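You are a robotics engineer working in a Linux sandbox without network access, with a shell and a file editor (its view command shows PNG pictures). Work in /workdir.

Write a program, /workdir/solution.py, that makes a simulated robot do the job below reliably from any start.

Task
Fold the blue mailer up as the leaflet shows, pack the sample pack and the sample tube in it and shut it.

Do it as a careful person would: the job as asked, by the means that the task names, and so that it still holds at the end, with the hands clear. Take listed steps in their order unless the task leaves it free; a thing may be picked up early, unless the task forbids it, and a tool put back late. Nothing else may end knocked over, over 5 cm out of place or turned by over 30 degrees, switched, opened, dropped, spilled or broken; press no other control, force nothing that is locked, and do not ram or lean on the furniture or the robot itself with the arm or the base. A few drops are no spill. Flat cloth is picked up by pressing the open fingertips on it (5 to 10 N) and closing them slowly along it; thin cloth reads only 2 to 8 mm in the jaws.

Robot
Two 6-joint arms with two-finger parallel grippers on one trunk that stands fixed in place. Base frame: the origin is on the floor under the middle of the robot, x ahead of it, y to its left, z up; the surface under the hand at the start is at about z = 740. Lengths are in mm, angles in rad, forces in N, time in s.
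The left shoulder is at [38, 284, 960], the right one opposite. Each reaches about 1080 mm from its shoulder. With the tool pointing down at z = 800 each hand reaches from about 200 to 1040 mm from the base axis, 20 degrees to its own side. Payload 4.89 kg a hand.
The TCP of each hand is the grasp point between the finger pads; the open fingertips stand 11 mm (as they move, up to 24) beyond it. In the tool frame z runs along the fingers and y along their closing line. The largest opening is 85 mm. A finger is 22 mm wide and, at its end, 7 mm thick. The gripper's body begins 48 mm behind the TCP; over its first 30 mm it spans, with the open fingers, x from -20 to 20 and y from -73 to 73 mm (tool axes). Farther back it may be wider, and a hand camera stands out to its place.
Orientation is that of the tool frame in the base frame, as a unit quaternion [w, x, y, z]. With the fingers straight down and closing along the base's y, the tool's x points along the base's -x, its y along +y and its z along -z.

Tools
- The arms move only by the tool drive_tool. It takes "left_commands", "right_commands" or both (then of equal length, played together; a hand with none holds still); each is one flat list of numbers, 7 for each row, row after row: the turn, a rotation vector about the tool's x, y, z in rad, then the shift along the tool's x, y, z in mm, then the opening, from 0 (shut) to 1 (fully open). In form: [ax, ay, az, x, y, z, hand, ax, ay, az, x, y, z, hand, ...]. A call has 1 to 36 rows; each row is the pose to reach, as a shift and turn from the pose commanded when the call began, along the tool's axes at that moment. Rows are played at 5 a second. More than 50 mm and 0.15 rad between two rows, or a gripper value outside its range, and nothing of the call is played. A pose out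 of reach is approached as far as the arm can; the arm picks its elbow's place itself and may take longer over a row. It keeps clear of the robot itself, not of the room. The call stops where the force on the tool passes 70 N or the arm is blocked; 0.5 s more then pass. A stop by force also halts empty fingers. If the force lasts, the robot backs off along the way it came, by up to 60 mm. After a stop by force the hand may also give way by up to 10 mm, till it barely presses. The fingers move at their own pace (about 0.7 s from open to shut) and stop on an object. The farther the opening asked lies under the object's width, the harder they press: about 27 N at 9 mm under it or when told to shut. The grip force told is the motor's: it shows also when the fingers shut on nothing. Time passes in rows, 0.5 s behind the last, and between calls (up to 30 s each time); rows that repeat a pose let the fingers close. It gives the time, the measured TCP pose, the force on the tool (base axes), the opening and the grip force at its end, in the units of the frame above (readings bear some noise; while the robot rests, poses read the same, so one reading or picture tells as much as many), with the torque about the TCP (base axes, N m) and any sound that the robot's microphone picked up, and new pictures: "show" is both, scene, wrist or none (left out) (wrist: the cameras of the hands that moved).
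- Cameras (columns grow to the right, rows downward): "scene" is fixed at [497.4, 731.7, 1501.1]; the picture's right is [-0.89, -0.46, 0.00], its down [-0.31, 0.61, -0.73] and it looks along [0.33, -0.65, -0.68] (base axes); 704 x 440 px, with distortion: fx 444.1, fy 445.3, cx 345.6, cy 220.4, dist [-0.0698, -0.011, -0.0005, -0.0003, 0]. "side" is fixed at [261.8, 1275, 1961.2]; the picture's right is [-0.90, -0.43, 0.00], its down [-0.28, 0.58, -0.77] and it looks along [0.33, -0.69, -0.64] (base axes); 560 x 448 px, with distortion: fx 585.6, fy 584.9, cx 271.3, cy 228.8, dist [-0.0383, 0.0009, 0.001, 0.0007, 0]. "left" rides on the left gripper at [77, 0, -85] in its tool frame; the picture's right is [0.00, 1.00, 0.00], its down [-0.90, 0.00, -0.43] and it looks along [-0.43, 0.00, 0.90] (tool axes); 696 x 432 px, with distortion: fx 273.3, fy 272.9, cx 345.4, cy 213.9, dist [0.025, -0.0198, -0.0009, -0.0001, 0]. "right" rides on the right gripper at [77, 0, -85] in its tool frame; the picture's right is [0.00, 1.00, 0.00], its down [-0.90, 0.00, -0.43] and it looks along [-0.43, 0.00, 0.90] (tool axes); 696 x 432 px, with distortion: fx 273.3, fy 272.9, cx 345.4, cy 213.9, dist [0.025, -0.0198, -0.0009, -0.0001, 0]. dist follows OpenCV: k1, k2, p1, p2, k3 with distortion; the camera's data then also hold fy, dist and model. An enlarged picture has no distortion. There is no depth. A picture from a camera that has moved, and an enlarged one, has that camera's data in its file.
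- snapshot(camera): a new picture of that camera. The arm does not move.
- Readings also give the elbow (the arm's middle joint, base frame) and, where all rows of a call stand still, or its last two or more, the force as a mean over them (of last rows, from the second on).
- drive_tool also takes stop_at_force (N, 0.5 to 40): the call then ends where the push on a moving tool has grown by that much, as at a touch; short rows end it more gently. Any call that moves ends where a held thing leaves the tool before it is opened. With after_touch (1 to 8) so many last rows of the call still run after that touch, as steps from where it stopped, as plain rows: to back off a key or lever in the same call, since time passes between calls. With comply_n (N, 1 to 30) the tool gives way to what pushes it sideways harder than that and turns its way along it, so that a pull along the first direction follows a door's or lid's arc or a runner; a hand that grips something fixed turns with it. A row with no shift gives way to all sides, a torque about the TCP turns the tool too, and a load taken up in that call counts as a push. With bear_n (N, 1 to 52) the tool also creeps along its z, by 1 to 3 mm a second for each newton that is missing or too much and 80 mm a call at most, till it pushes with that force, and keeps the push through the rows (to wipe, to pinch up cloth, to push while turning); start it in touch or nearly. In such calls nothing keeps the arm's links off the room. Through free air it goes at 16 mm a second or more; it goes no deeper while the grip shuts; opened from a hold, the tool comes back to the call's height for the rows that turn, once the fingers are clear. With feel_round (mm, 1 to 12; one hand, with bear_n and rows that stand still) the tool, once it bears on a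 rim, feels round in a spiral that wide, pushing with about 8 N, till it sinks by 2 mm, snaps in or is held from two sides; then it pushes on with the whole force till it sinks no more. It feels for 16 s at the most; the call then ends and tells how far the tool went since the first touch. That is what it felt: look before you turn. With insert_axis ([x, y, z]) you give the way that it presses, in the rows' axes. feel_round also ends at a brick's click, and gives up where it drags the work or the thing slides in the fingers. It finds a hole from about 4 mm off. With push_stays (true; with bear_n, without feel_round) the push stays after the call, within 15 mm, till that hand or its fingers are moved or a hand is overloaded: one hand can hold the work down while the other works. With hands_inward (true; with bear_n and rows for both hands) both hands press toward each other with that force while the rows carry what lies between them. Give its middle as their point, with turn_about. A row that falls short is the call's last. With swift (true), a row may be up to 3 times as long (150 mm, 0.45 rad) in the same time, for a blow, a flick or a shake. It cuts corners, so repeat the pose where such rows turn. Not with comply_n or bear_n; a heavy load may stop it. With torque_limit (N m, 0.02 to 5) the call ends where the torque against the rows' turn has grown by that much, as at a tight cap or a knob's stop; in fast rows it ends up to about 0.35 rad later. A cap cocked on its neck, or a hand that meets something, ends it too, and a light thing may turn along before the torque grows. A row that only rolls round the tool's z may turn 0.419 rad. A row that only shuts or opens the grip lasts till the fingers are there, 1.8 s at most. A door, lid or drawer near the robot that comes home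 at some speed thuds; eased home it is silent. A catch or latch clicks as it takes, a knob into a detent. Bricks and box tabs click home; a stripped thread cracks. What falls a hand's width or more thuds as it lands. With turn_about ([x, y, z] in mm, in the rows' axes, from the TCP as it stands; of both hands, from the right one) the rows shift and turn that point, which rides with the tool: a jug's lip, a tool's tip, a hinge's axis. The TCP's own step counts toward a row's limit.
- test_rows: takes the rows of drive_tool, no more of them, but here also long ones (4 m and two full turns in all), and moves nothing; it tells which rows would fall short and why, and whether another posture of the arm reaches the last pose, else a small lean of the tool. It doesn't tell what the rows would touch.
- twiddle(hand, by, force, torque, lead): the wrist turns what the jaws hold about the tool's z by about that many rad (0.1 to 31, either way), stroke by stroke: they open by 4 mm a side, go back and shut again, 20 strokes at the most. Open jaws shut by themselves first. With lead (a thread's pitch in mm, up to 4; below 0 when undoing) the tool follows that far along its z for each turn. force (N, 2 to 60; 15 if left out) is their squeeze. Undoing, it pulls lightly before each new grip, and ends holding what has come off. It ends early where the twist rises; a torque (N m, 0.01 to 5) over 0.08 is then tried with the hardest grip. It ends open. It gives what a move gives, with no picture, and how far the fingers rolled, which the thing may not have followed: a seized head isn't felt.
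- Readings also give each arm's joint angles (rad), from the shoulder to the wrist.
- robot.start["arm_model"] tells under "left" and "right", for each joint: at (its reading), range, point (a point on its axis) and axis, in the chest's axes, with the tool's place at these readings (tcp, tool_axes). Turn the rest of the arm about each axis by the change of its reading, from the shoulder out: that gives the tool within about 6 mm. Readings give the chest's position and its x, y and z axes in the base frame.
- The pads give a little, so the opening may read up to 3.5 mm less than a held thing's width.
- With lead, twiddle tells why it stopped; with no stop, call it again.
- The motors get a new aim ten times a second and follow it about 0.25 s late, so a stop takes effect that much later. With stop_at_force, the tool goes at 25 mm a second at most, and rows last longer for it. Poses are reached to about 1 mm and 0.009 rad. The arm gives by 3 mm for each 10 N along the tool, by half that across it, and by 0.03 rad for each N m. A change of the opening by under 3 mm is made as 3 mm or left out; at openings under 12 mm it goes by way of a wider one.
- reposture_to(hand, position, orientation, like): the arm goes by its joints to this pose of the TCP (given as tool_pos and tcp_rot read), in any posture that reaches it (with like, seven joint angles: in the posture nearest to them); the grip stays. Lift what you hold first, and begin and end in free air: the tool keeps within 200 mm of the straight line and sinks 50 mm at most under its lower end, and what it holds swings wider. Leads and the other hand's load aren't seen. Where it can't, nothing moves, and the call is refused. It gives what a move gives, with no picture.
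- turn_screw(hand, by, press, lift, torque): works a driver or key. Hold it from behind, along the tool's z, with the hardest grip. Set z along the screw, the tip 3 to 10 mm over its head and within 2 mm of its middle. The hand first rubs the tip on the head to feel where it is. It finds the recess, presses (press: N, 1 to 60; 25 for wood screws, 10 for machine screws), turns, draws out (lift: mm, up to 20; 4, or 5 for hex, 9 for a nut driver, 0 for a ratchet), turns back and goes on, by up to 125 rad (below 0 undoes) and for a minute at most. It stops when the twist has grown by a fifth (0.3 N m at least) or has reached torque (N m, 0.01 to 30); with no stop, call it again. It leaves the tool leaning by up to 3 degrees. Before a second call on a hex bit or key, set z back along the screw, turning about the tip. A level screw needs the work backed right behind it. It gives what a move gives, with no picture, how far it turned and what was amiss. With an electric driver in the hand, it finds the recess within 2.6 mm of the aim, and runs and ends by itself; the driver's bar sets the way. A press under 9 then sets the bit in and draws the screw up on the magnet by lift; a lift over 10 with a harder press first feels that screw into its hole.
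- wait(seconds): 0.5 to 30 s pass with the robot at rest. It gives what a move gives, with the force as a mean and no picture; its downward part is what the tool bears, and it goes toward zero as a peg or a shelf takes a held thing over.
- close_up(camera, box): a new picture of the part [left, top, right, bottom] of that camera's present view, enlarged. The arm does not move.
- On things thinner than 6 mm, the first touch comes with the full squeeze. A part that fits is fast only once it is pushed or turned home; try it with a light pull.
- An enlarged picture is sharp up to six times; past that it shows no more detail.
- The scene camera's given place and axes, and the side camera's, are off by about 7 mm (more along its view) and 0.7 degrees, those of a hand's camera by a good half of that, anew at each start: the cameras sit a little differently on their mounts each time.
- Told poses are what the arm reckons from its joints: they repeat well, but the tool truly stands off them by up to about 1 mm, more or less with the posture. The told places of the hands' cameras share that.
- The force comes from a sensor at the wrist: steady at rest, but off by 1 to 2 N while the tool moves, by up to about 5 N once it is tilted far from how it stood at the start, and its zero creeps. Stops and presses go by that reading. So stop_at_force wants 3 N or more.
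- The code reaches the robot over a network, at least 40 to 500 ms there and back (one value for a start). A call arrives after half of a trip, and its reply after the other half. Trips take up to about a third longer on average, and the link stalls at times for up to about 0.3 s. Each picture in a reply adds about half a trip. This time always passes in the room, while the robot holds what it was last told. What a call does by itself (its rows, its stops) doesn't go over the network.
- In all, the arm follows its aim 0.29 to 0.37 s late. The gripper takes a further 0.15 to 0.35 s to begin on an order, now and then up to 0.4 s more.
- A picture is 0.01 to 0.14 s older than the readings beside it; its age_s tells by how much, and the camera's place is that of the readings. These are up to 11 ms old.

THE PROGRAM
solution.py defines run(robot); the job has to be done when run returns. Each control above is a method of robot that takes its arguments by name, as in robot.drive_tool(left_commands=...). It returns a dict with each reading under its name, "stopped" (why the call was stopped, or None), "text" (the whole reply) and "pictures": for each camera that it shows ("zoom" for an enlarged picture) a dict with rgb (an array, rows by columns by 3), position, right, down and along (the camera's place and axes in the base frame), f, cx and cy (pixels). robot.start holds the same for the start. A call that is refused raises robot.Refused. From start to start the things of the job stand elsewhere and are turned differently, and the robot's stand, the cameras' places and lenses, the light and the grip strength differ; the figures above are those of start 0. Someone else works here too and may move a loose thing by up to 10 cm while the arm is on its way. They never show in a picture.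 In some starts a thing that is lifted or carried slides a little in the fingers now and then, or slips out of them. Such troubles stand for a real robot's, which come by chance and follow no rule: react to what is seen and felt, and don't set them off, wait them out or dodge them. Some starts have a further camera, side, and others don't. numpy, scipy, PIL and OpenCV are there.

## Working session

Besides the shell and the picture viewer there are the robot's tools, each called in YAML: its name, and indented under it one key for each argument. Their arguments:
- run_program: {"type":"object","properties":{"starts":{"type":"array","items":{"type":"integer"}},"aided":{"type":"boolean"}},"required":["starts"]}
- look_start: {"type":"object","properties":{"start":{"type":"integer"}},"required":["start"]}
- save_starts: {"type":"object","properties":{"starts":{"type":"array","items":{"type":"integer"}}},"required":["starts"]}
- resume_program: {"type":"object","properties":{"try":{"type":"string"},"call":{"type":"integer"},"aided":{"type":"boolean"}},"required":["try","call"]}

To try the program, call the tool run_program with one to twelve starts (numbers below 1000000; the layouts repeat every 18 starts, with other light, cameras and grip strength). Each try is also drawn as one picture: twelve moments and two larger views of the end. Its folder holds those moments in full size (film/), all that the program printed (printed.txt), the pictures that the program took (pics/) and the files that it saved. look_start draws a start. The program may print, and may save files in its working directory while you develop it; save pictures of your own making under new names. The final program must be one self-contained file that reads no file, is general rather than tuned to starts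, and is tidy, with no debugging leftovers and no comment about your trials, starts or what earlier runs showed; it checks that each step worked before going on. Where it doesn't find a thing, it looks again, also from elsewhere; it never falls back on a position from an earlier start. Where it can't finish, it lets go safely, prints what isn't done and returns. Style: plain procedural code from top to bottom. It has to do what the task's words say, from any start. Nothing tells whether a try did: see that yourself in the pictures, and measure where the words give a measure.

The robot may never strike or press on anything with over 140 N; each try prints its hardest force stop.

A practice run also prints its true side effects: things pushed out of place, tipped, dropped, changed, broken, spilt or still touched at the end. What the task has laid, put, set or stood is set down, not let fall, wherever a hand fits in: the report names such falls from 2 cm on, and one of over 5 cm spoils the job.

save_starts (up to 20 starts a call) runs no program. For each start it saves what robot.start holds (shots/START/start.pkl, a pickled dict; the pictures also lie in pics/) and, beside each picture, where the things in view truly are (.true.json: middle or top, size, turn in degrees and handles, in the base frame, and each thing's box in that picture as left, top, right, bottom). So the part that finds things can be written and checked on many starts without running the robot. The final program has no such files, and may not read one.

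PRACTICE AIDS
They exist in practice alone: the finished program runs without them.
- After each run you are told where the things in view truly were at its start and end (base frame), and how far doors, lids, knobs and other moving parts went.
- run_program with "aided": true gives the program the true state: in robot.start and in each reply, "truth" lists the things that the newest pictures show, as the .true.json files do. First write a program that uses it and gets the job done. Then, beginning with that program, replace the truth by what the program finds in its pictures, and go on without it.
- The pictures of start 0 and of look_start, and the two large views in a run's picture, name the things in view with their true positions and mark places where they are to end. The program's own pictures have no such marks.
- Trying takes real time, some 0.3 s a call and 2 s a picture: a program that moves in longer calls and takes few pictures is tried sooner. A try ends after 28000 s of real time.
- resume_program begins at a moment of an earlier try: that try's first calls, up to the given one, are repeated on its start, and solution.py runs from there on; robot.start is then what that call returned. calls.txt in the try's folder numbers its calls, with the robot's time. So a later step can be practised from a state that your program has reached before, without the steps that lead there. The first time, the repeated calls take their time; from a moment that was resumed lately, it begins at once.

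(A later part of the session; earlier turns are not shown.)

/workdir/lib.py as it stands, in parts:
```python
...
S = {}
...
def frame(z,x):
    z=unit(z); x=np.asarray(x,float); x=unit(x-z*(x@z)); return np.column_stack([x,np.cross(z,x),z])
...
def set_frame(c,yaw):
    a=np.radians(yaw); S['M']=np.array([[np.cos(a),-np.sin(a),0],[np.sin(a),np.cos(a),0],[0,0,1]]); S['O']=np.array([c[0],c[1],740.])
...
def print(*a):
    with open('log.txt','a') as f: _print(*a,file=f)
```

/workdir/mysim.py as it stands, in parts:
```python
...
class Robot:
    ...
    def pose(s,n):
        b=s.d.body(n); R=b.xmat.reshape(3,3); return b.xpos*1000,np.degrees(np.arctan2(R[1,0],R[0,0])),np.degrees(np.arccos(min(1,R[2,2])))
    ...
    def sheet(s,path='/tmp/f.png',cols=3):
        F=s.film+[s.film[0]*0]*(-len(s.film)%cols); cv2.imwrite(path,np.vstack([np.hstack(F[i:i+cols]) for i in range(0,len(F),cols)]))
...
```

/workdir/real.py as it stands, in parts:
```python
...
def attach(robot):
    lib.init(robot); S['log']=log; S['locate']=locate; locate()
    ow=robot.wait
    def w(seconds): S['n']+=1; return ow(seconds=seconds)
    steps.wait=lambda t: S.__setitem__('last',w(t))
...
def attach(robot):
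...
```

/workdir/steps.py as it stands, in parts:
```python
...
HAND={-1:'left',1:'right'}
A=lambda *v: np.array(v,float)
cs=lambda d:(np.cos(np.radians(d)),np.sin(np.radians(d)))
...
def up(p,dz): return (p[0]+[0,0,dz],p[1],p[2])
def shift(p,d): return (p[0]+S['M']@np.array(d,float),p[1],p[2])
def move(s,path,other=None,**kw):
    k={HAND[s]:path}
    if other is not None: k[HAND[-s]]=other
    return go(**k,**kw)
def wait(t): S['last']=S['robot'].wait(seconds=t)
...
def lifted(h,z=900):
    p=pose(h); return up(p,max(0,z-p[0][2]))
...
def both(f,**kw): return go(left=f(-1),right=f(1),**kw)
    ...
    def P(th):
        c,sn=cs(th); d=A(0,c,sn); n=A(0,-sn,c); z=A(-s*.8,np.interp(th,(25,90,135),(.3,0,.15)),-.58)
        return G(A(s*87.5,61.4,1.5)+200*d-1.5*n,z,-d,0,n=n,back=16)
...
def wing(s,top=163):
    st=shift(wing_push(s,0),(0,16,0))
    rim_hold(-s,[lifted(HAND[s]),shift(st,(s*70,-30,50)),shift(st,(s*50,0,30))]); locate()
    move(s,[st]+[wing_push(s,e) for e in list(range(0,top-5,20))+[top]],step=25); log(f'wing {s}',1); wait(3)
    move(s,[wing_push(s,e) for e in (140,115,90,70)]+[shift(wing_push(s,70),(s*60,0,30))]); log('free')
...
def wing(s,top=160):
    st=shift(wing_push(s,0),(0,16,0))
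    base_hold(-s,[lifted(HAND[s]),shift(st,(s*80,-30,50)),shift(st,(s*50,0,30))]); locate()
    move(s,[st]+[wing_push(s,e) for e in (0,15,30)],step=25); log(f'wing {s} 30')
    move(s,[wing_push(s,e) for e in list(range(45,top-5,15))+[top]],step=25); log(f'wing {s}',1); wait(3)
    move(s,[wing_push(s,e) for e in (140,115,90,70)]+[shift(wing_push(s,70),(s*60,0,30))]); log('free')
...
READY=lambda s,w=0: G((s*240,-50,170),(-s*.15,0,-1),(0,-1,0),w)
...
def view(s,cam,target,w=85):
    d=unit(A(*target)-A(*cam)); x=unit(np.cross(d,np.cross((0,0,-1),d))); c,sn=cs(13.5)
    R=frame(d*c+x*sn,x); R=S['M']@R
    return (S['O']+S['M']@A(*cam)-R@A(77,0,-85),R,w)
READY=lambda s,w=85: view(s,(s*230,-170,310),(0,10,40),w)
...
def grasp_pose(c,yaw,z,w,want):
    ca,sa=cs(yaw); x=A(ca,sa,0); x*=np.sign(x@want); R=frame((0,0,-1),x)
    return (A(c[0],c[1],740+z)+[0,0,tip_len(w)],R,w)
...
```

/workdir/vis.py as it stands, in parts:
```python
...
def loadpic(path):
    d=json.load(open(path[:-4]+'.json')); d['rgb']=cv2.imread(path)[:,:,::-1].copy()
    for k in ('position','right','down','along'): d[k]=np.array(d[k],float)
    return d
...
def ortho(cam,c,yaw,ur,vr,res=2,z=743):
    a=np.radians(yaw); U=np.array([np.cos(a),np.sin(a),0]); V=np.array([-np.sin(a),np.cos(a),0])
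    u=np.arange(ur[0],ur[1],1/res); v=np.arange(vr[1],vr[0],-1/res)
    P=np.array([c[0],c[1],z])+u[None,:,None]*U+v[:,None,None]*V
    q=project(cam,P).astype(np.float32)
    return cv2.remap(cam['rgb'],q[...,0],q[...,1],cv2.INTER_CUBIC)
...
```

View /tmp/w.png

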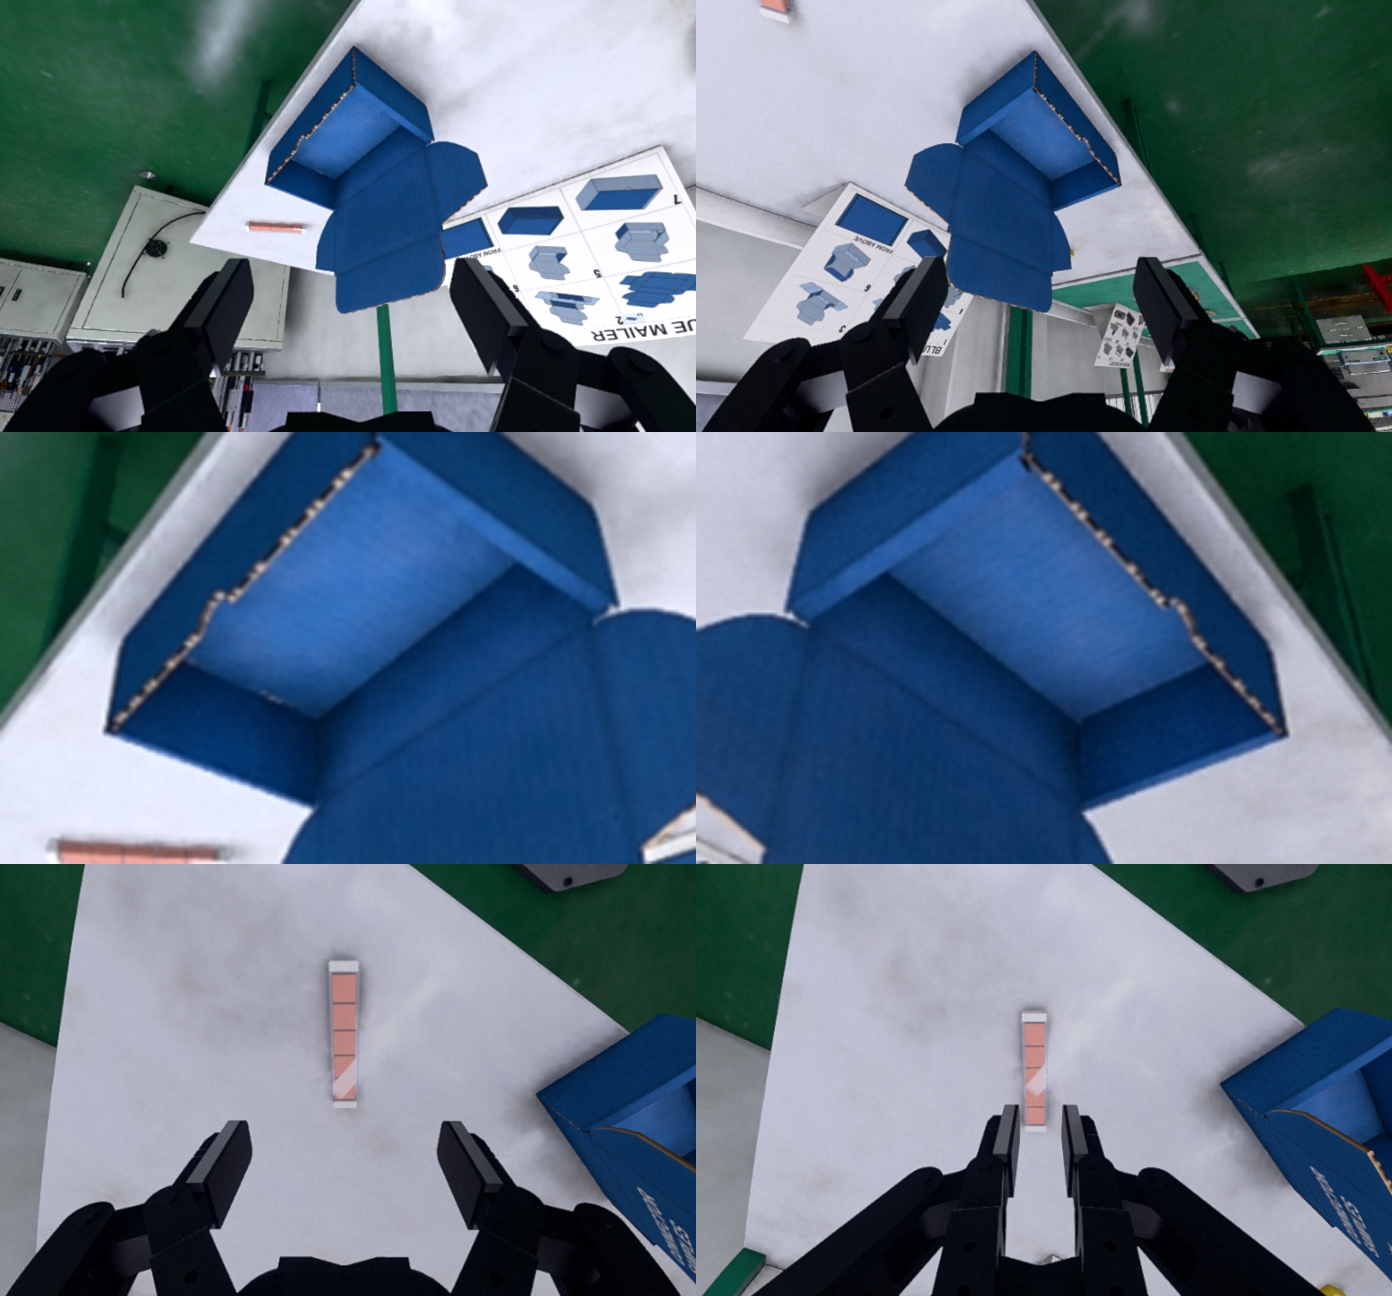

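```bash
cd /workdir
cat > solution.py <<'EOF'
import sys, traceback
sys.path.insert(0,'/workdir')
import real
from steps import *
def it(name):
    for t in S['last'].get('truth',[]):
        if t['name']==name: return t
def say(tag,s,name):
    r=S['last']; h=HAND[s]; t=it(name)
    real.print(f"  {r['time_s']} {tag}",(t['centre'],t['yaw'],t['tilt']) if t else None,'tcp',r[h+'_tool_pos'],'F',r[h+'_wrist_force'],'w',r[h+'_opening'],r[h+'_grasp_force'],[l for l in r['text'].split('\n') if 'heard' in l or 'reach' in l])
def run(robot):
    real.attach(robot)
    try:
        both(lambda s:[lifted(HAND[s],1050),(A(600,-s*200,1080),frame((0,0,-1),(-1,0,0)),85)],show='wrist')
        T={t['name']:t for t in S['last']['truth']}; m=T['blue mailer']; real.print({k:(v['centre'],v['yaw']) for k,v in T.items() if k in('blue mailer','sample tube','sample pack')})
        c=A(*m['centre'][:2])+45*A(-cs(m['yaw'])[1],cs(m['yaw'])[0]); set_frame(c,-90)
        both(lambda s:view(s,(s*240,-170,330),(0,0,0)),show='wrist'); say('B',1,'blue mailer')
        both(lambda s:view(s,(s*290,30,340),(0,0,0)),show='wrist'); say('C',1,'blue mailer')
        both(lambda s:(A(600,-s*330,1050),frame((0,0,-1),(-1,0,0)),85))
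        for s,name,width,z in ((1,'sample tube',26,4),(-1,'sample pack',52,10)):
            t=T[name]; P=lambda h,w: grasp_pose(t['centre'],t['yaw'],h,w,A(-1,-s*.3,0))
            move(s,P(220,85),show='wrist'); say('220',s,name)
            for h in (150,100,60,30):
                t=it(name) or t; move(s,P(h,width+26),show='wrist' if h==100 else 'none'); say(h,s,name)
            t=it(name) or t; p=P(z,width); move(s,(p[0],p[1],width+26)); say('down',s,name)
            move(s,[(p[0],p[1],width-(6 if s>0 else 5))]*2); say('closed',s,name); wait(.5); say('wait',s,name)
            q=pose(HAND[s]); q=(p[0],p[1],q[2]); move(s,up(q,20)); say('20',s,name); move(s,up(q,150),show='wrist'); say('150',s,name)
            move(s,[shift(up(q,150),(0,-80,0)),shift(up(q,150),(-s*60,-80,0)),up(q,100)]); say('carried',s,name)
            move(s,up(q,1)); move(s,[(q[0]+[0,0,1],q[1],width+20)]*2); move(s,(q[0]+[0,0,150],q[1],width+20)); say('put',s,name)
        say('end',1,'blue mailer')
    except Exception: real.print(traceback.format_exc())
EOF
```

```text
(no output)
```

run_program:
  starts: [16,0,12,15,22,27]
  aided: true

```text
start 16: the program ran to its end; ended at 50 s after 32 calls; force stops 0; side effects: none; picture: runs/026_start16/film.png
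truly, at the start (base frame, mm): blue mailer middle [704.0, 94.0, 741.0], turned -87.0 degrees; sample pack middle [906.0, 374.0, 749.0], turned 177.0 degrees; blue mailer inside top [708.0, 94.0, 743.0], turned -87.0 degrees; sample tube middle [719.0, -324.0, 748.0], turned -150.0 degrees; blue mailer left inner wall middle [691.0, 298.0, 741.0], turned to 0.0 degrees (shut 90.0, open 0.0); blue mailer left wall top middle [694.0, 263.0, 741.0], turned to 0.0 degrees (shut 90.0, open 0.0); blue mailer left outer wall middle [696.0, 229.0, 741.0], turned to 0.0 degrees (shut 90.0, open 0.0); blue mailer right inner wall middle [716.0, -110.0, 741.0], turned to 0.0 degrees (shut 90.0, open 0.0); blue mailer right front ear middle [620.0, -39.0, 741.0], turned to -0.0 degrees (shut 90.0, open 0.0); blue mailer left front ear middle [605.0, 215.0, 741.0], turned to -0.0 degrees (shut 90.0, open 0.0); blue mailer right wall top middle [714.0, -76.0, 741.0], turned to 0.0 degrees (shut 90.0, open 0.0); blue mailer left back ear middle [788.0, 227.0, 741.0], turned to 0.0 degrees (shut 90.0, open 0.0); blue mailer right outer wall middle [712.0, -41.0, 741.0], turned to 0.0 degrees (shut 90.0, open 0.0); blue mailer left lid wing middle [882.0, 220.0, 741.0], turned to 0.0 degrees (shut 90.0, open 0.0); blue mailer right back ear middle [803.0, -28.0, 741.0], turned to 0.0 degrees (shut 90.0, open 0.0); blue mailer front wall middle [611.0, 88.0, 741.0], turned to 0.0 degrees (shut 90.0, open 0.0)
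truly, at the end (base frame, mm): blue mailer middle [704.0, 94.0, 741.0], turned -87.0 degrees; sample pack middle [906.0, 374.0, 749.0], turned 177.0 degrees; blue mailer inside top [708.0, 94.0, 743.0], turned -87.0 degrees; sample tube middle [719.0, -323.0, 748.0], turned -150.0 degrees; blue mailer left lid wing middle [882.0, 220.0, 741.0], turned to 0.0 degrees (shut 90.0, open 0.0); blue mailer left back ear middle [788.0, 227.0, 741.0], turned to 0.0 degrees (shut 90.0, open 0.0); blue mailer right inner wall middle [716.0, -110.0, 741.0], turned to 0.0 degrees (shut 90.0, open 0.0); blue mailer left inner wall middle [691.0, 298.0, 741.0], turned to 0.0 degrees (shut 90.0, open 0.0); blue mailer left wall top middle [694.0, 263.0, 741.0], turned to 0.0 degrees (shut 90.0, open 0.0); blue mailer right wall top middle [714.0, -76.0, 741.0], turned to 0.0 degrees (shut 90.0, open 0.0); blue mailer left outer wall middle [696.0, 229.0, 741.0], turned to 0.0 degrees (shut 90.0, open 0.0); blue mailer lid middle [888.0, 105.0, 741.0], turned to -0.0 degrees (shut 90.0, open 0.0); blue mailer tuck flap middle [976.0, 110.0, 741.0], turned to -0.0 degrees (shut 90.0, open 0.0); blue mailer right outer wall middle [712.0, -41.0, 741.0], turned to 0.0 degrees (shut 90.0, open 0.0); blue mailer back wall middle [797.0, 99.0, 741.0], turned to -0.0 degrees (shut 90.0, open 0.0); blue mailer right front ear middle [620.0, -39.0, 741.0], turned to -0.0 degrees (shut 90.0, open 0.0)
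truly, parts that move: blue mailer left inner wall turns from 90 (shut) to 0 (open) degrees: 0 at the start, 0 to 0 on the way, 0 at the end; blue mailer left wall top turns from 90 (shut) to 0 (open) degrees: 0 at the start, 0 to 0 on the way, 0 at the end; blue mailer left outer wall turns from 90 (shut) to 0 (open) degrees: 0 at the start, 0 to 0 on the way, 0 at the end; blue mailer right inner wall turns from 90 (shut) to 0 (open) degrees: 0 at the start, 0 to 0 on the way, 0 at the end; blue mailer right front ear turns from 90 (shut) to 0 (open) degrees: -0 at the start, -0 to -0 on the way, -0 at the end; blue mailer left front ear turns from 90 (shut) to 0 (open) degrees: -0 at the start, -0 to -0 on the way, -0 at the end; blue mailer right wall top turns from 90 (shut) to 0 (open) degrees: 0 at the start, 0 to 0 on the way, 0 at the end; blue mailer left back ear turns from 90 (shut) to 0 (open) degrees: 0 at the start, 0 to 0 on the way, 0 at the end

start 0: the program ran to its end; ended at 54 s after 32 calls; force stops 0; side effects: none; picture: runs/026_start0/film.png
truly, at the start (base frame, mm): blue mailer middle [823.0, 76.0, 741.0], turned 140.0 degrees; sample pack middle [708.0, 411.0, 749.0], turned 123.0 degrees; blue mailer inside top [820.0, 73.0, 743.0], turned 140.0 degrees; sample tube middle [944.0, -314.0, 748.0], turned 65.0 degrees; blue mailer right inner wall middle [667.0, 208.0, 741.0], turned to 0.0 degrees (shut 90.0, open 0.0); blue mailer right wall top middle [693.0, 186.0, 741.0], turned to 0.0 degrees (shut 90.0, open 0.0); blue mailer right back ear middle [666.0, 89.0, 741.0], turned to 0.0 degrees (shut 90.0, open 0.0); blue mailer right outer wall middle [720.0, 164.0, 741.0], turned to 0.0 degrees (shut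 90.0, open 0.0); blue mailer right lid wing middle [615.0, 10.0, 741.0], turned to 0.0 degrees (shut 90.0, open 0.0); blue mailer tuck flap middle [647.0, -131.0, 741.0], turned to -0.0 degrees (shut 90.0, open 0.0); blue mailer right front ear middle [785.0, 229.0, 741.0], turned to -0.0 degrees (shut 90.0, open 0.0); blue mailer left lid wing middle [791.0, -140.0, 741.0], turned to 0.0 degrees (shut 90.0, open 0.0); blue mailer lid middle [704.0, -64.0, 741.0], turned to -0.0 degrees (shut 90.0, open 0.0); blue mailer back wall middle [763.0, 5.0, 741.0], turned to -0.0 degrees (shut 90.0, open 0.0); blue mailer left back ear middle [861.0, -76.0, 741.0], turned to 0.0 degrees (shut 90.0, open 0.0)
truly, at the end (base frame, mm): blue mailer middle [823.0, 76.0, 741.0], turned 140.0 degrees; sample pack middle [708.0, 411.0, 749.0], turned 123.0 degrees; blue mailer inside top [820.0, 73.0, 743.0], turned 140.0 degrees; sample tube middle [944.0, -314.0, 748.0], turned 65.0 degrees; blue mailer right front ear middle [785.0, 229.0, 741.0], turned to -0.0 degrees (shut 90.0, open 0.0); blue mailer right inner wall middle [667.0, 208.0, 741.0], turned to 0.0 degrees (shut 90.0, open 0.0); blue mailer right wall top middle [693.0, 186.0, 741.0], turned to 0.0 degrees (shut 90.0, open 0.0); blue mailer left lid wing middle [791.0, -140.0, 741.0], turned to 0.0 degrees (shut 90.0, open 0.0); blue mailer right outer wall middle [720.0, 164.0, 741.0], turned to 0.0 degrees (shut 90.0, open 0.0); blue mailer left back ear middle [861.0, -76.0, 741.0], turned to 0.0 degrees (shut 90.0, open 0.0); blue mailer left inner wall middle [979.0, -56.0, 741.0], turned to 0.0 degrees (shut 90.0, open 0.0); blue mailer left wall top middle [952.0, -33.0, 741.0], turned to 0.0 degrees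 (shut 90.0, open 0.0); blue mailer left outer wall middle [926.0, -11.0, 741.0], turned to 0.0 degrees (shut 90.0, open 0.0); blue mailer front wall middle [883.0, 147.0, 741.0], turned to 0.0 degrees (shut 90.0, open 0.0); blue mailer right back ear middle [666.0, 89.0, 741.0], turned to 0.0 degrees (shut 90.0, open 0.0); blue mailer lid middle [704.0, -64.0, 741.0], turned to -0.0 degrees (shut 90.0, open 0.0)
truly, parts that move: blue mailer right inner wall turns from 90 (shut) to 0 (open) degrees: 0 at the start, 0 to 0 on the way, 0 at the end; blue mailer right wall top turns from 90 (shut) to 0 (open) degrees: 0 at the start, 0 to 0 on the way, 0 at the end; blue mailer right back ear turns from 90 (shut) to 0 (open) degrees: 0 at the start, 0 to 0 on the way, 0 at the end; blue mailer right outer wall turns from 90 (shut) to 0 (open) degrees: 0 at the start, 0 to 0 on the way, 0 at the end; blue mailer right lid wing turns from 90 (shut) to 0 (open) degrees: 0 at the start, 0 to 0 on the way, 0 at the end; blue mailer tuck flap turns from 90 (shut) to 0 (open) degrees: -0 at the start, -0 to -0 on the way, -0 at the end; blue mailer right front ear turns from 90 (shut) to 0 (open) degrees: -0 at the start, -0 to -0 on the way, -0 at the end; blue mailer left lid wing turns from 90 (shut) to 0 (open) degrees: 0 at the start, 0 to 0 on the way, 0 at the end

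start 12: the program ran to its end; ended at 58 s after 32 calls; force stops 0; side effects: none; picture: runs/026_start12/film.png
truly, at the start (base frame, mm): blue mailer middle [758.0, -5.0, 741.0], turned -115.0 degrees; sample pack middle [780.0, 306.0, 749.0], turned 178.0 degrees; blue mailer inside top [762.0, -7.0, 743.0], turned -115.0 degrees; sample tube middle [969.0, -342.0, 748.0], turned 23.0 degrees; blue mailer left front ear middle [729.0, 149.0, 741.0], turned to -0.0 degrees (shut 90.0, open 0.0); blue mailer left inner wall middle [844.0, 180.0, 741.0], turned to 0.0 degrees (shut 90.0, open 0.0); blue mailer left wall top middle [830.0, 149.0, 741.0], turned to 0.0 degrees (shut 90.0, open 0.0); blue mailer left outer wall middle [815.0, 117.0, 741.0], turned to 0.0 degrees (shut 90.0, open 0.0)
truly, at the end (base frame, mm): blue mailer middle [758.0, -5.0, 741.0], turned -115.0 degrees; sample pack middle [780.0, 306.0, 749.0], turned 178.0 degrees; blue mailer inside top [762.0, -7.0, 743.0], turned -115.0 degrees; sample tube middle [966.0, -333.0, 748.0], turned 22.0 degrees; blue mailer left inner wall middle [844.0, 180.0, 741.0], turned to 0.0 degrees (shut 90.0, open 0.0); blue mailer left wall top middle [830.0, 149.0, 741.0], turned to 0.0 degrees (shut 90.0, open 0.0); blue mailer left front ear middle [729.0, 149.0, 741.0], turned to -0.0 degrees (shut 90.0, open 0.0); blue mailer right lid wing middle [878.0, -188.0, 741.0], turned to 0.0 degrees (shut 90.0, open 0.0); blue mailer left outer wall middle [815.0, 117.0, 741.0], turned to 0.0 degrees (shut 90.0, open 0.0); blue mailer tuck flap middle [1005.0, -120.0, 741.0], turned to -0.0 degrees (shut 90.0, open 0.0); blue mailer right back ear middle [788.0, -159.0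, 741.0], turned to 0.0 degrees (shut 90.0, open 0.0); blue mailer lid middle [926.0, -83.0, 741.0], turned to -0.0 degrees (shut 90.0, open 0.0); blue mailer left back ear middle [895.0, 72.0, 741.0], turned to 0.0 degrees (shut 90.0, open 0.0); blue mailer front wall middle [674.0, 34.0, 741.0], turned to 0.0 degrees (shut 90.0, open 0.0); blue mailer right inner wall middle [672.0, -190.0, 741.0], turned to 0.0 degrees (shut 90.0, open 0.0); blue mailer back wall middle [843.0, -44.0, 741.0], turned to -0.0 degrees (shut 90.0, open 0.0)
truly, parts that move: blue mailer left front ear turns from 90 (shut) to 0 (open) degrees: -0 at the start, -0 to -0 on the way, -0 at the end; blue mailer left inner wall turns from 90 (shut) to 0 (open) degrees: 0 at the start, 0 to 0 on the way, 0 at the end; blue mailer left wall top turns from 90 (shut) to 0 (open) degrees: 0 at the start, 0 to 0 on the way, 0 at the end; blue mailer left outer wall turns from 90 (shut) to 0 (open) degrees: 0 at the start, 0 to 0 on the way, 0 at the end; blue mailer right inner wall turns from 90 (shut) to 0 (open) degrees: 0 at the start, 0 to 0 on the way, 0 at the end; blue mailer right wall top turns from 90 (shut) to 0 (open) degrees: 0 at the start, 0 to 0 on the way, 0 at the end; blue mailer right front ear turns from 90 (shut) to 0 (open) degrees: -0 at the start, -0 to -0 on the way, -0 at the end; blue mailer right outer wall turns from 90 (shut) to 0 (open) degrees: 0 at the start, 0 to 0 on the way, 0 at the end

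start 15: the program ran to its end; ended at 47 s after 30 calls; force stops 1, the hardest at 82 N; side effects: sm carton is still touched; picture: runs/026_start15/film.png
truly, at the start (base frame, mm): blue mailer middle [710.0, 154.0, 741.0], turned -101.0 degrees; sample pack middle [914.0, 525.0, 749.0], turned 30.0 degrees; blue mailer inside top [714.0, 154.0, 743.0], turned -101.0 degrees; sample tube middle [782.0, -155.0, 748.0], turned 119.0 degrees; blue mailer right inner wall middle [671.0, -46.0, 741.0], turned to 0.0 degrees (shut 90.0, open 0.0); blue mailer right wall top middle [677.0, -12.0, 741.0], turned to 0.0 degrees (shut 90.0, open 0.0); blue mailer right front ear middle [596.0, 47.0, 741.0], turned to -0.0 degrees (shut 90.0, open 0.0); blue mailer right outer wall middle [684.0, 22.0, 741.0], turned to 0.0 degrees (shut 90.0, open 0.0); blue mailer left front ear middle [645.0, 297.0, 741.0], turned to -0.0 degrees (shut 90.0, open 0.0); blue mailer left inner wall middle [750.0, 355.0, 741.0], turned to 0.0 degrees (shut 90.0, open 0.0); blue mailer left wall top middle [743.0, 321.0, 741.0], turned to 0.0 degrees (shut 90.0, open 0.0); blue mailer left outer wall middle [736.0, 287.0, 741.0], turned to 0.0 degrees (shut 90.0, open 0.0); blue mailer right back ear middle [775.0, 12.0, 741.0], turned to 0.0 degrees (shut 90.0, open 0.0); blue mailer front wall middle [619.0, 172.0, 741.0], turned to 0.0 degrees (shut 90.0, open 0.0); blue mailer left back ear middle [825.0, 262.0, 741.0], turned to 0.0 degrees (shut 90.0, open 0.0); blue mailer right lid wing middle [870.0, 5.0, 741.0], turned to 0.0 degrees (shut 90.0, open 0.0)
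truly, at the end (base frame, mm): blue mailer middle [710.0, 154.0, 741.0], turned -101.0 degrees; sample pack middle [1036.0, 564.0, 749.0], turned 45.0 degrees; blue mailer inside top [714.0, 154.0, 743.0], turned -101.0 degrees; sample tube middle [783.0, -155.0, 748.0], turned 119.0 degrees; blue mailer right inner wall middle [671.0, -46.0, 741.0], turned to 0.0 degrees (shut 90.0, open 0.0); blue mailer right back ear middle [775.0, 12.0, 741.0], turned to 0.0 degrees (shut 90.0, open 0.0); blue mailer right wall top middle [677.0, -12.0, 741.0], turned to 0.0 degrees (shut 90.0, open 0.0); blue mailer right lid wing middle [870.0, 5.0, 741.0], turned to 0.0 degrees (shut 90.0, open 0.0); blue mailer right outer wall middle [684.0, 22.0, 741.0], turned to 0.0 degrees (shut 90.0, open 0.0); blue mailer left inner wall middle [750.0, 355.0, 741.0], turned to 0.0 degrees (shut 90.0, open 0.0); blue mailer left lid wing middle [914.0, 232.0, 741.0], turned to 0.0 degrees (shut 90.0, open 0.0); blue mailer left back ear middle [825.0, 262.0, 741.0], turned to 0.0 degrees (shut 90.0, open 0.0); blue mailer right front ear middle [596.0, 47.0, 741.0], turned to -0.0 degrees (shut 90.0, open 0.0); blue mailer left wall top middle [743.0, 321.0, 741.0], turned to 0.0 degrees (shut 90.0, open 0.0); blue mailer back wall middle [802.0, 136.0, 741.0], turned to -0.0 degrees (shut 90.0, open 0.0); blue mailer lid middle [891.0, 119.0, 741.0], turned to -0.0 degrees (shut 90.0, open 0.0)
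truly, parts that move: blue mailer right inner wall turns from 90 (shut) to 0 (open) degrees: 0 at the start, 0 to 0 on the way, 0 at the end; blue mailer right wall top turns from 90 (shut) to 0 (open) degrees: 0 at the start, 0 to 0 on the way, 0 at the end; blue mailer right front ear turns from 90 (shut) to 0 (open) degrees: -0 at the start, -0 to -0 on the way, -0 at the end; blue mailer right outer wall turns from 90 (shut) to 0 (open) degrees: 0 at the start, 0 to 0 on the way, 0 at the end; blue mailer left front ear turns from 90 (shut) to 0 (open) degrees: -0 at the start, -0 to -0 on the way, -0 at the end; blue mailer left inner wall turns from 90 (shut) to 0 (open) degrees: 0 at the start, 0 to 0 on the way, 0 at the end; blue mailer left wall top turns from 90 (shut) to 0 (open) degrees: 0 at the start, 0 to 0 on the way, 0 at the end; blue mailer left outer wall turns from 90 (shut) to 0 (open) degrees: 0 at the start, 0 to 0 on the way, 0 at the end

start 22: the program ran to its end; ended at 54 s after 32 calls; force stops 0; side effects: none; picture: runs/026_start22/film.png
truly, at the start (base frame, mm): blue mailer middle [820.0, 30.0, 741.0], turned 32.0 degrees; sample pack middle [808.0, 428.0, 749.0], turned -172.0 degrees; blue mailer inside top [818.0, 33.0, 743.0], turned 32.0 degrees; sample tube middle [747.0, -313.0, 748.0], turned -56.0 degrees; blue mailer left inner wall middle [647.0, -78.0, 741.0], turned to 0.0 degrees (shut 90.0, open 0.0); blue mailer left wall top middle [676.0, -60.0, 741.0], turned to 0.0 degrees (shut 90.0, open 0.0); blue mailer left outer wall middle [705.0, -42.0, 741.0], turned to 0.0 degrees (shut 90.0, open 0.0); blue mailer tuck flap middle [676.0, 261.0, 741.0], turned to -0.0 degrees (shut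 90.0, open 0.0); blue mailer left front ear middle [761.0, -116.0, 741.0], turned to -0.0 degrees (shut 90.0, open 0.0); blue mailer left back ear middle [663.0, 40.0, 741.0], turned to 0.0 degrees (shut 90.0, open 0.0); blue mailer left lid wing middle [624.0, 126.0, 741.0], turned to 0.0 degrees (shut 90.0, open 0.0); blue mailer lid middle [722.0, 186.0, 741.0], turned to -0.0 degrees (shut 90.0, open 0.0); blue mailer right lid wing middle [820.0, 248.0, 741.0], turned to 0.0 degrees (shut 90.0, open 0.0); blue mailer back wall middle [771.0, 109.0, 741.0], turned to -0.0 degrees (shut 90.0, open 0.0)
truly, at the end (base frame, mm): blue mailer middle [820.0, 30.0, 741.0], turned 32.0 degrees; sample pack middle [808.0, 429.0, 749.0], turned -172.0 degrees; blue mailer inside top [818.0, 33.0, 743.0], turned 32.0 degrees; sample tube middle [747.0, -313.0, 748.0], turned -56.0 degrees; blue mailer right lid wing middle [820.0, 248.0, 741.0], turned to 0.0 degrees (shut 90.0, open 0.0); blue mailer left front ear middle [761.0, -116.0, 741.0], turned to -0.0 degrees (shut 90.0, open 0.0); blue mailer tuck flap middle [676.0, 261.0, 741.0], turned to -0.0 degrees (shut 90.0, open 0.0); blue mailer left inner wall middle [647.0, -78.0, 741.0], turned to 0.0 degrees (shut 90.0, open 0.0); blue mailer lid middle [722.0, 186.0, 741.0], turned to -0.0 degrees (shut 90.0, open 0.0); blue mailer left wall top middle [676.0, -60.0, 741.0], turned to 0.0 degrees (shut 90.0, open 0.0); blue mailer right back ear middle [880.0, 175.0, 741.0], turned to 0.0 degrees (shut 90.0, open 0.0); blue mailer left outer wall middle [705.0, -42.0, 741.0], turned to 0.0 degrees (shut 90.0, open 0.0); blue mailer front wall middle [869.0, -49.0, 741.0], turned to 0.0 degrees (shut 90.0, open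 0.0); blue mailer back wall middle [771.0, 109.0, 741.0], turned to -0.0 degrees (shut 90.0, open 0.0); blue mailer right inner wall middle [993.0, 138.0, 741.0], turned to 0.0 degrees (shut 90.0, open 0.0); blue mailer right wall top middle [964.0, 120.0, 741.0], turned to 0.0 degrees (shut 90.0, open 0.0)
truly, parts that move: blue mailer left inner wall turns from 90 (shut) to 0 (open) degrees: 0 at the start, 0 to 0 on the way, 0 at the end; blue mailer left wall top turns from 90 (shut) to 0 (open) degrees: 0 at the start, 0 to 0 on the way, 0 at the end; blue mailer left outer wall turns from 90 (shut) to 0 (open) degrees: 0 at the start, 0 to 0 on the way, 0 at the end; blue mailer tuck flap turns from 90 (shut) to 0 (open) degrees: -0 at the start, -0 to -0 on the way, -0 at the end; blue mailer left front ear turns from 90 (shut) to 0 (open) degrees: -0 at the start, -0 to -0 on the way, -0 at the end; blue mailer left back ear turns from 90 (shut) to 0 (open) degrees: 0 at the start, 0 to 0 on the way, 0 at the end; blue mailer left lid wing turns from 90 (shut) to 0 (open) degrees: 0 at the start, 0 to 0 on the way, 0 at the end; blue mailer lid turns from 90 (shut) to 0 (open) degrees: -0 at the start, -0 to -0 on the way, -0 at the end

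start 27: the program ran to its end; ended at 59 s after 32 calls; force stops 0; side effects: none; picture: runs/026_start27/film.png
truly, at the start (base frame, mm): blue mailer middle [726.0, 102.0, 741.0], turned -64.0 degrees; sample pack middle [744.0, 337.0, 749.0], turned 90.0 degrees; blue mailer inside top [730.0, 104.0, 743.0], turned -64.0 degrees; sample tube middle [740.0, -263.0, 748.0], turned 1.0 degrees; blue mailer left inner wall middle [636.0, 285.0, 741.0], turned to 0.0 degrees (shut 90.0, open 0.0); blue mailer left wall top middle [651.0, 255.0, 741.0], turned to 0.0 degrees (shut 90.0, open 0.0); blue mailer left back ear middle [752.0, 257.0, 741.0], turned to 0.0 degrees (shut 90.0, open 0.0); blue mailer left outer wall middle [666.0, 223.0, 741.0], turned to 0.0 degrees (shut 90.0, open 0.0); blue mailer left lid wing middle [841.0, 288.0, 741.0], turned to 0.0 degrees (shut 90.0, open 0.0); blue mailer right front ear middle [700.0, -52.0, 741.0], turned to -0.0 degrees (shut 90.0, open 0.0); blue mailer left front ear middle [587.0, 176.0, 741.0], turned to -0.0 degrees (shut 90.0, open 0.0); blue mailer right inner wall middle [816.0, -81.0, 741.0], turned to 0.0 degrees (shut 90.0, open 0.0); blue mailer right wall top middle [801.0, -50.0, 741.0], turned to 0.0 degrees (shut 90.0, open 0.0); blue mailer front wall middle [643.0, 61.0, 741.0], turned to 0.0 degrees (shut 90.0, open 0.0); blue mailer right outer wall middle [786.0, -19.0, 741.0], turned to 0.0 degrees (shut 90.0, open 0.0); blue mailer back wall middle [810.0, 144.0, 741.0], turned to -0.0 degrees (shut 90.0, open 0.0)
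truly, at the end (base frame, mm): blue mailer middle [726.0, 102.0, 741.0], turned -64.0 degrees; sample pack middle [811.0, 392.0, 749.0], turned 93.0 degrees; blue mailer inside top [730.0, 104.0, 743.0], turned -64.0 degrees; sample tube middle [740.0, -263.0, 748.0], turned 1.0 degrees; blue mailer left lid wing middle [841.0, 288.0, 741.0], turned to 0.0 degrees (shut 90.0, open 0.0); blue mailer left back ear middle [752.0, 257.0, 741.0], turned to 0.0 degrees (shut 90.0, open 0.0); blue mailer right inner wall middle [816.0, -81.0, 741.0], turned to 0.0 degrees (shut 90.0, open 0.0); blue mailer left inner wall middle [636.0, 285.0, 741.0], turned to 0.0 degrees (shut 90.0, open 0.0); blue mailer left wall top middle [651.0, 255.0, 741.0], turned to 0.0 degrees (shut 90.0, open 0.0); blue mailer right front ear middle [700.0, -52.0, 741.0], turned to -0.0 degrees (shut 90.0, open 0.0); blue mailer right wall top middle [801.0, -50.0, 741.0], turned to 0.0 degrees (shut 90.0, open 0.0); blue mailer left outer wall middle [666.0, 223.0, 741.0], turned to 0.0 degrees (shut 90.0, open 0.0); blue mailer lid middle [891.0, 184.0, 741.0], turned to -0.0 degrees (shut 90.0, open 0.0); blue mailer tuck flap middle [970.0, 223.0, 741.0], turned to -0.0 degrees (shut 90.0, open 0.0); blue mailer right outer wall middle [786.0, -19.0, 741.0], turned to 0.0 degrees (shut 90.0, open 0.0); blue mailer back wall middle [810.0, 144.0, 741.0], turned to -0.0 degrees (shut 90.0, open 0.0)
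truly, parts that move: blue mailer left inner wall turns from 90 (shut) to 0 (open) degrees: 0 at the start, 0 to 0 on the way, 0 at the end; blue mailer left wall top turns from 90 (shut) to 0 (open) degrees: 0 at the start, 0 to 0 on the way, 0 at the end; blue mailer left back ear turns from 90 (shut) to 0 (open) degrees: 0 at the start, 0 to 0 on the way, 0 at the end; blue mailer left outer wall turns from 90 (shut) to 0 (open) degrees: 0 at the start, 0 to 0 on the way, 0 at the end; blue mailer left lid wing turns from 90 (shut) to 0 (open) degrees: 0 at the start, 0 to 0 on the way, 0 at the end; blue mailer right front ear turns from 90 (shut) to 0 (open) degrees: -0 at the start, -0 to -0 on the way, -0 at the end; blue mailer left front ear turns from 90 (shut) to 0 (open) degrees: -0 at the start, -0 to -0 on the way, -0 at the end; blue mailer right inner wall turns from 90 (shut) to 0 (open) degrees: 0 at the start, 0 to 0 on the way, 0 at the end
```

```bash
cd /workdir; cat runs/026_start16/log.txt | cut -c1-170 | sed -n 8,16p; for s in 15 27 12; do echo == $s; cut -c1-200 runs/026_start$s/log.txt | sed 's/\[\]$//; s/\.0,/,/g' | grep -v "File\|\^\|~" | if [ $s = 12 ]; then sed -n 4,12p; else tail -n 14; fi; done
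```

```text
  16.6 30 ([719.0, -324.0, 748.0], -150.0, 0) tcp [719.3, -323.9, 791.3] F [0.6, 0.5, 0.5] w 52.4 0.0 []
  17.5 down ([719.0, -324.0, 748.0], -150.0, 0) tcp [718.4, -324.1, 768.6] F [0.1, -0.2, 0.1] w 52.4 0.1 []
  19.3 closed ([719.0, -324.0, 749.0], -150.0, 0) tcp [718.3, -324.2, 768.6] F [0.3, 0.1, 0.2] w 26.0 20.4 []
  20.5 wait ([719.0, -324.0, 749.0], -150.0, 0) tcp [718.3, -324.2, 768.6] F [0.0, 0.0, 0.4] w 26.0 20.4 []
  21.5 20 ([720.0, -324.0, 768.0], -150.0, 0) tcp [719.5, -324.0, 788.1] F [0.4, 0.8, -0.7] w 26.0 20.8 []
  23.0 150 ([720.0, -324.0, 898.0], -150.0, 0) tcp [718.9, -323.9, 918.1] F [0.9, -0.2, -0.6] w 26.0 20.7 []
  25.3 carried ([720.0, -324.0, 848.0], -150.0, 0) tcp [719.3, -324.2, 868.3] F [0.8, 0.4, 0.3] w 26.0 20.3 []
  29.8 put ([719.0, -323.0, 748.0], -150.0, 0) tcp [718.6, -323.7, 918.5] F [1.0, 0.5, -0.3] w 46.0 0.0 []
  32.3 220 ([906.0, 374.0, 749.0], 177.0, 0) tcp [906.0, 374.1, 970.3] F [-0.2, -0.2, -0.6] w 85.2 0.1 []
== 15
  38.8 down ([1005, 551, 749.0], 29, 0) tcp [976.6, 542.9, 779.4] F [0.3, 0.3, -0.8] w 78.4 0.0 ['left hand out of reach, approached as far as the arm can: row 1 (row 1: joint 3 at its end (1 is
  40.5 closed ([1005, 552, 749.0], 29, 0) tcp [976.7, 543.3, 780.0] F [-0.2, -0.1, 0.4] w 47.1 0.6 
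  41.6 wait ([1005, 552, 749.0], 29, 0) tcp [976.7, 543.3, 780.0] F [0, -0.1, 0.7] w 47.1 0.1 
  42.9 20 ([1005, 552, 749.0], 29, 0) tcp [975.4, 542.9, 799.5] F [0.3, -0.3, -0.5] w 47.1 0.1 
  43.8 150 ([1005, 552, 749.0], 29, 0) tcp [973.8, 542.9, 820.9] F [0.5, -0.2, 0.4] w 47.1 0.0 ['left hand out of reach, approached as far as the arm can: row 1 (row 1: joint 3 at its end (1 is 
  46.2 carried ([1016, 563, 749.0], 29, 0) tcp [975, 542.2, 779.0] F [-3.3, -2.4, 13.9] w 48.3 3.9 
  STOP stopped in row 3 (left hand): the force on the tool passed its limit at 82 N (the readings are from after the 
Traceback (most recent call last):
RuntimeError: stopped in row 3 (left hand): the force on the tool passed its limit at 82 N (the readings are from after the stop); the commanded pose is now the measured one

== 27
  34.4 put ([740, -263, 748.0], 1, 0) tcp [739.8, -262.5, 917.7] F [-0.4, -0.1, -0.6] w 46.1 0.0 
  37.7 220 ([744, 337, 749.0], 90, 0) tcp [743.9, 337, 970.7] F [0, 0, 0.2] w 85.3 0.0 
  39.1 150 ([744, 337, 749.0], 90, 0) tcp [743.4, 337.4, 904.4] F [-0.2, -0.2, 0.7] w 78.4 0.0 
  40.4 100 ([744, 337, 749.0], 90, 0) tcp [743.5, 337.3, 853.5] F [0.2, -0.2, 0.5] w 78.4 0.0 
  41.6 60 ([762, 351, 749.0], 90, 0) tcp [744.1, 337.1, 814.4] F [0, -0.2, 0.7] w 78.4 0.1 
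  42.7 30 ([811, 392, 749.0], 93, 0) tcp [761.7, 350.4, 784.1] F [0.2, 0, 0.5] w 78.4 0.1 
  44.2 down ([811, 392, 749.0], 93, 0) tcp [810.1, 392.2, 770.8] F [-0.7, -0.3, 0.3] w 78.4 0.0 
  46.7 closed ([811, 392, 750.0], 93, 0) tcp [810.5, 392.2, 770.9] F [-0.6, 0.2, 0.6] w 51.2 15.6 
  48.0 wait ([811, 392, 750.0], 93, 0) tcp [810.5, 392.2, 770.9] F [-1.1, -0.1, 0.7] w 51.2 15.6 
  49.1 20 ([811, 392, 769.0], 93, 0) tcp [810.3, 392.1, 790.4] F [0.2, -0.3, -0.8] w 51.2 15.9 
  50.8 150 ([810, 392, 899.0], 93, 0) tcp [810, 392.2, 920.5] F [0, -0.7, -0.1] w 51.2 15.7 
  53.3 carried ([810, 391, 850.0], 93, 0) tcp [810.1, 391.6, 870.9] F [0.7, -0.9, -0.2] w 51.2 15.6 
  58.3 put ([811, 392, 749.0], 93, 0) tcp [810.3, 392.2, 920.9] F [0.3, -0.2, -0.2] w 72.4 0.0 
  58.3 end ([726, 102, 741.0], -64, 0) tcp [739.7, -262.7, 917.9] F [-0.1, 0.5, 0.0] w 46.1 0.1 
== 12
  15.8 220 ([969, -342, 748.0], 23, 0) tcp [942.4, -341.3, 976.5] F [0.2, -0.1, 0.1] w 85.2 0.0 ['right hand out of reach, approached as far as the arm can: row 10 (row 10: joint 3 at its end (1
  17.8 150 ([969, -342, 748.0], 23, 0) tcp [942.6, -341.5, 915.8] F [-0.3, -0.2, 0.2] w 52.4 0.0 
  19.1 100 ([969, -342, 748.0], 23, 0) tcp [942.6, -341.3, 865.9] F [0.4, 0, -0.7] w 52.4 0.1 
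  20.3 60 ([969, -342, 748.0], 23, 0) tcp [943.2, -341.4, 826.1] F [0.1, -0.3, -0.1] w 52.4 0.2 
  21.4 30 ([969, -342, 748.0], 23, 0) tcp [943.3, -341.2, 796.6] F [0.3, -0.3, -0.2] w 52.4 0.0 
  22.5 down ([969, -342, 748.0], 23, 0) tcp [943.3, -341.2, 773.7] F [-0.6, 0.3, 0.4] w 52.4 0.1 
  25.1 closed ([966, -332, 749.0], 22, 0) tcp [943.2, -341.1, 773.6] F [-0.3, 0, -0.3] w 26.0 23.5 
  26.3 wait ([966, -332, 749.0], 22, 0) tcp [943.2, -341.1, 773.6] F [-0.1, 0, 0.0] w 26.0 23.4 
  27.4 20 ([965, -332, 768.0], 22, 0) tcp [943.1, -341.3, 793.1] F [-0.3, -0.1, -0.6] w 26.0 23.1 
```

```bash
cd /workdir
ls runs/026_start0/pics | grep png | tr '\n' ' '; cat runs/026_start0/pics/001_left.json; python - <<'EOF'
import cv2,numpy as np,vis,glob
ims=[]
for s in (16,0,12,15,22,27):
    fs=sorted(glob.glob(f'/workdir/runs/026_start{s}/pics/*_left.png')); f=[x for x in fs if '000_' not in x][0]
    L=vis.loadpic(f); R=vis.loadpic(f.replace('left','right'))
    a=vis.ortho(L,(0,0),-90,(-800,0),(450,1300),res=.42,z=740); b=vis.ortho(R,(0,0),-90,(0,800),(450,1300),res=.42,z=740)
    i=np.hstack([a,b])[:,:,::-1].copy()
    for y in range(-800,801,200): cv2.line(i,(int((800-y)*.42),0),(int((800-y)*.42),10),(0,0,255))
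    for x in range(500,1300,100): cv2.line(i,(0,int((1300-x)*.42)),(10,int((1300-x)*.42)),(0,0,255))
    ims.append(i)
vis.sheet(ims,'/tmp/w.png',2)
EOF
```

```text
000_left.png 000_right.png 000_scene.png 000_side.png 001_left.png 001_right.png 002_left.png 002_right.png 003_left.png 003_right.png 006_right.png 009_right.png 017_right.png 024_left.png 027_left.png 035_left.png {"position": [523.0, 200.0, 1164.3], "right": [0.0006, 1.0, 0.0002], "down": [0.903, -0.0006, 0.4297], "along": [0.4297, -0.0001, -0.903], "f": 273.3, "cx": 345.4, "cy": 213.9, "fy": 272.9, "dist": [0.025, -0.0198, -0.0009, -0.0001, 0], "model": "radial", "age_s": 0.053}
```

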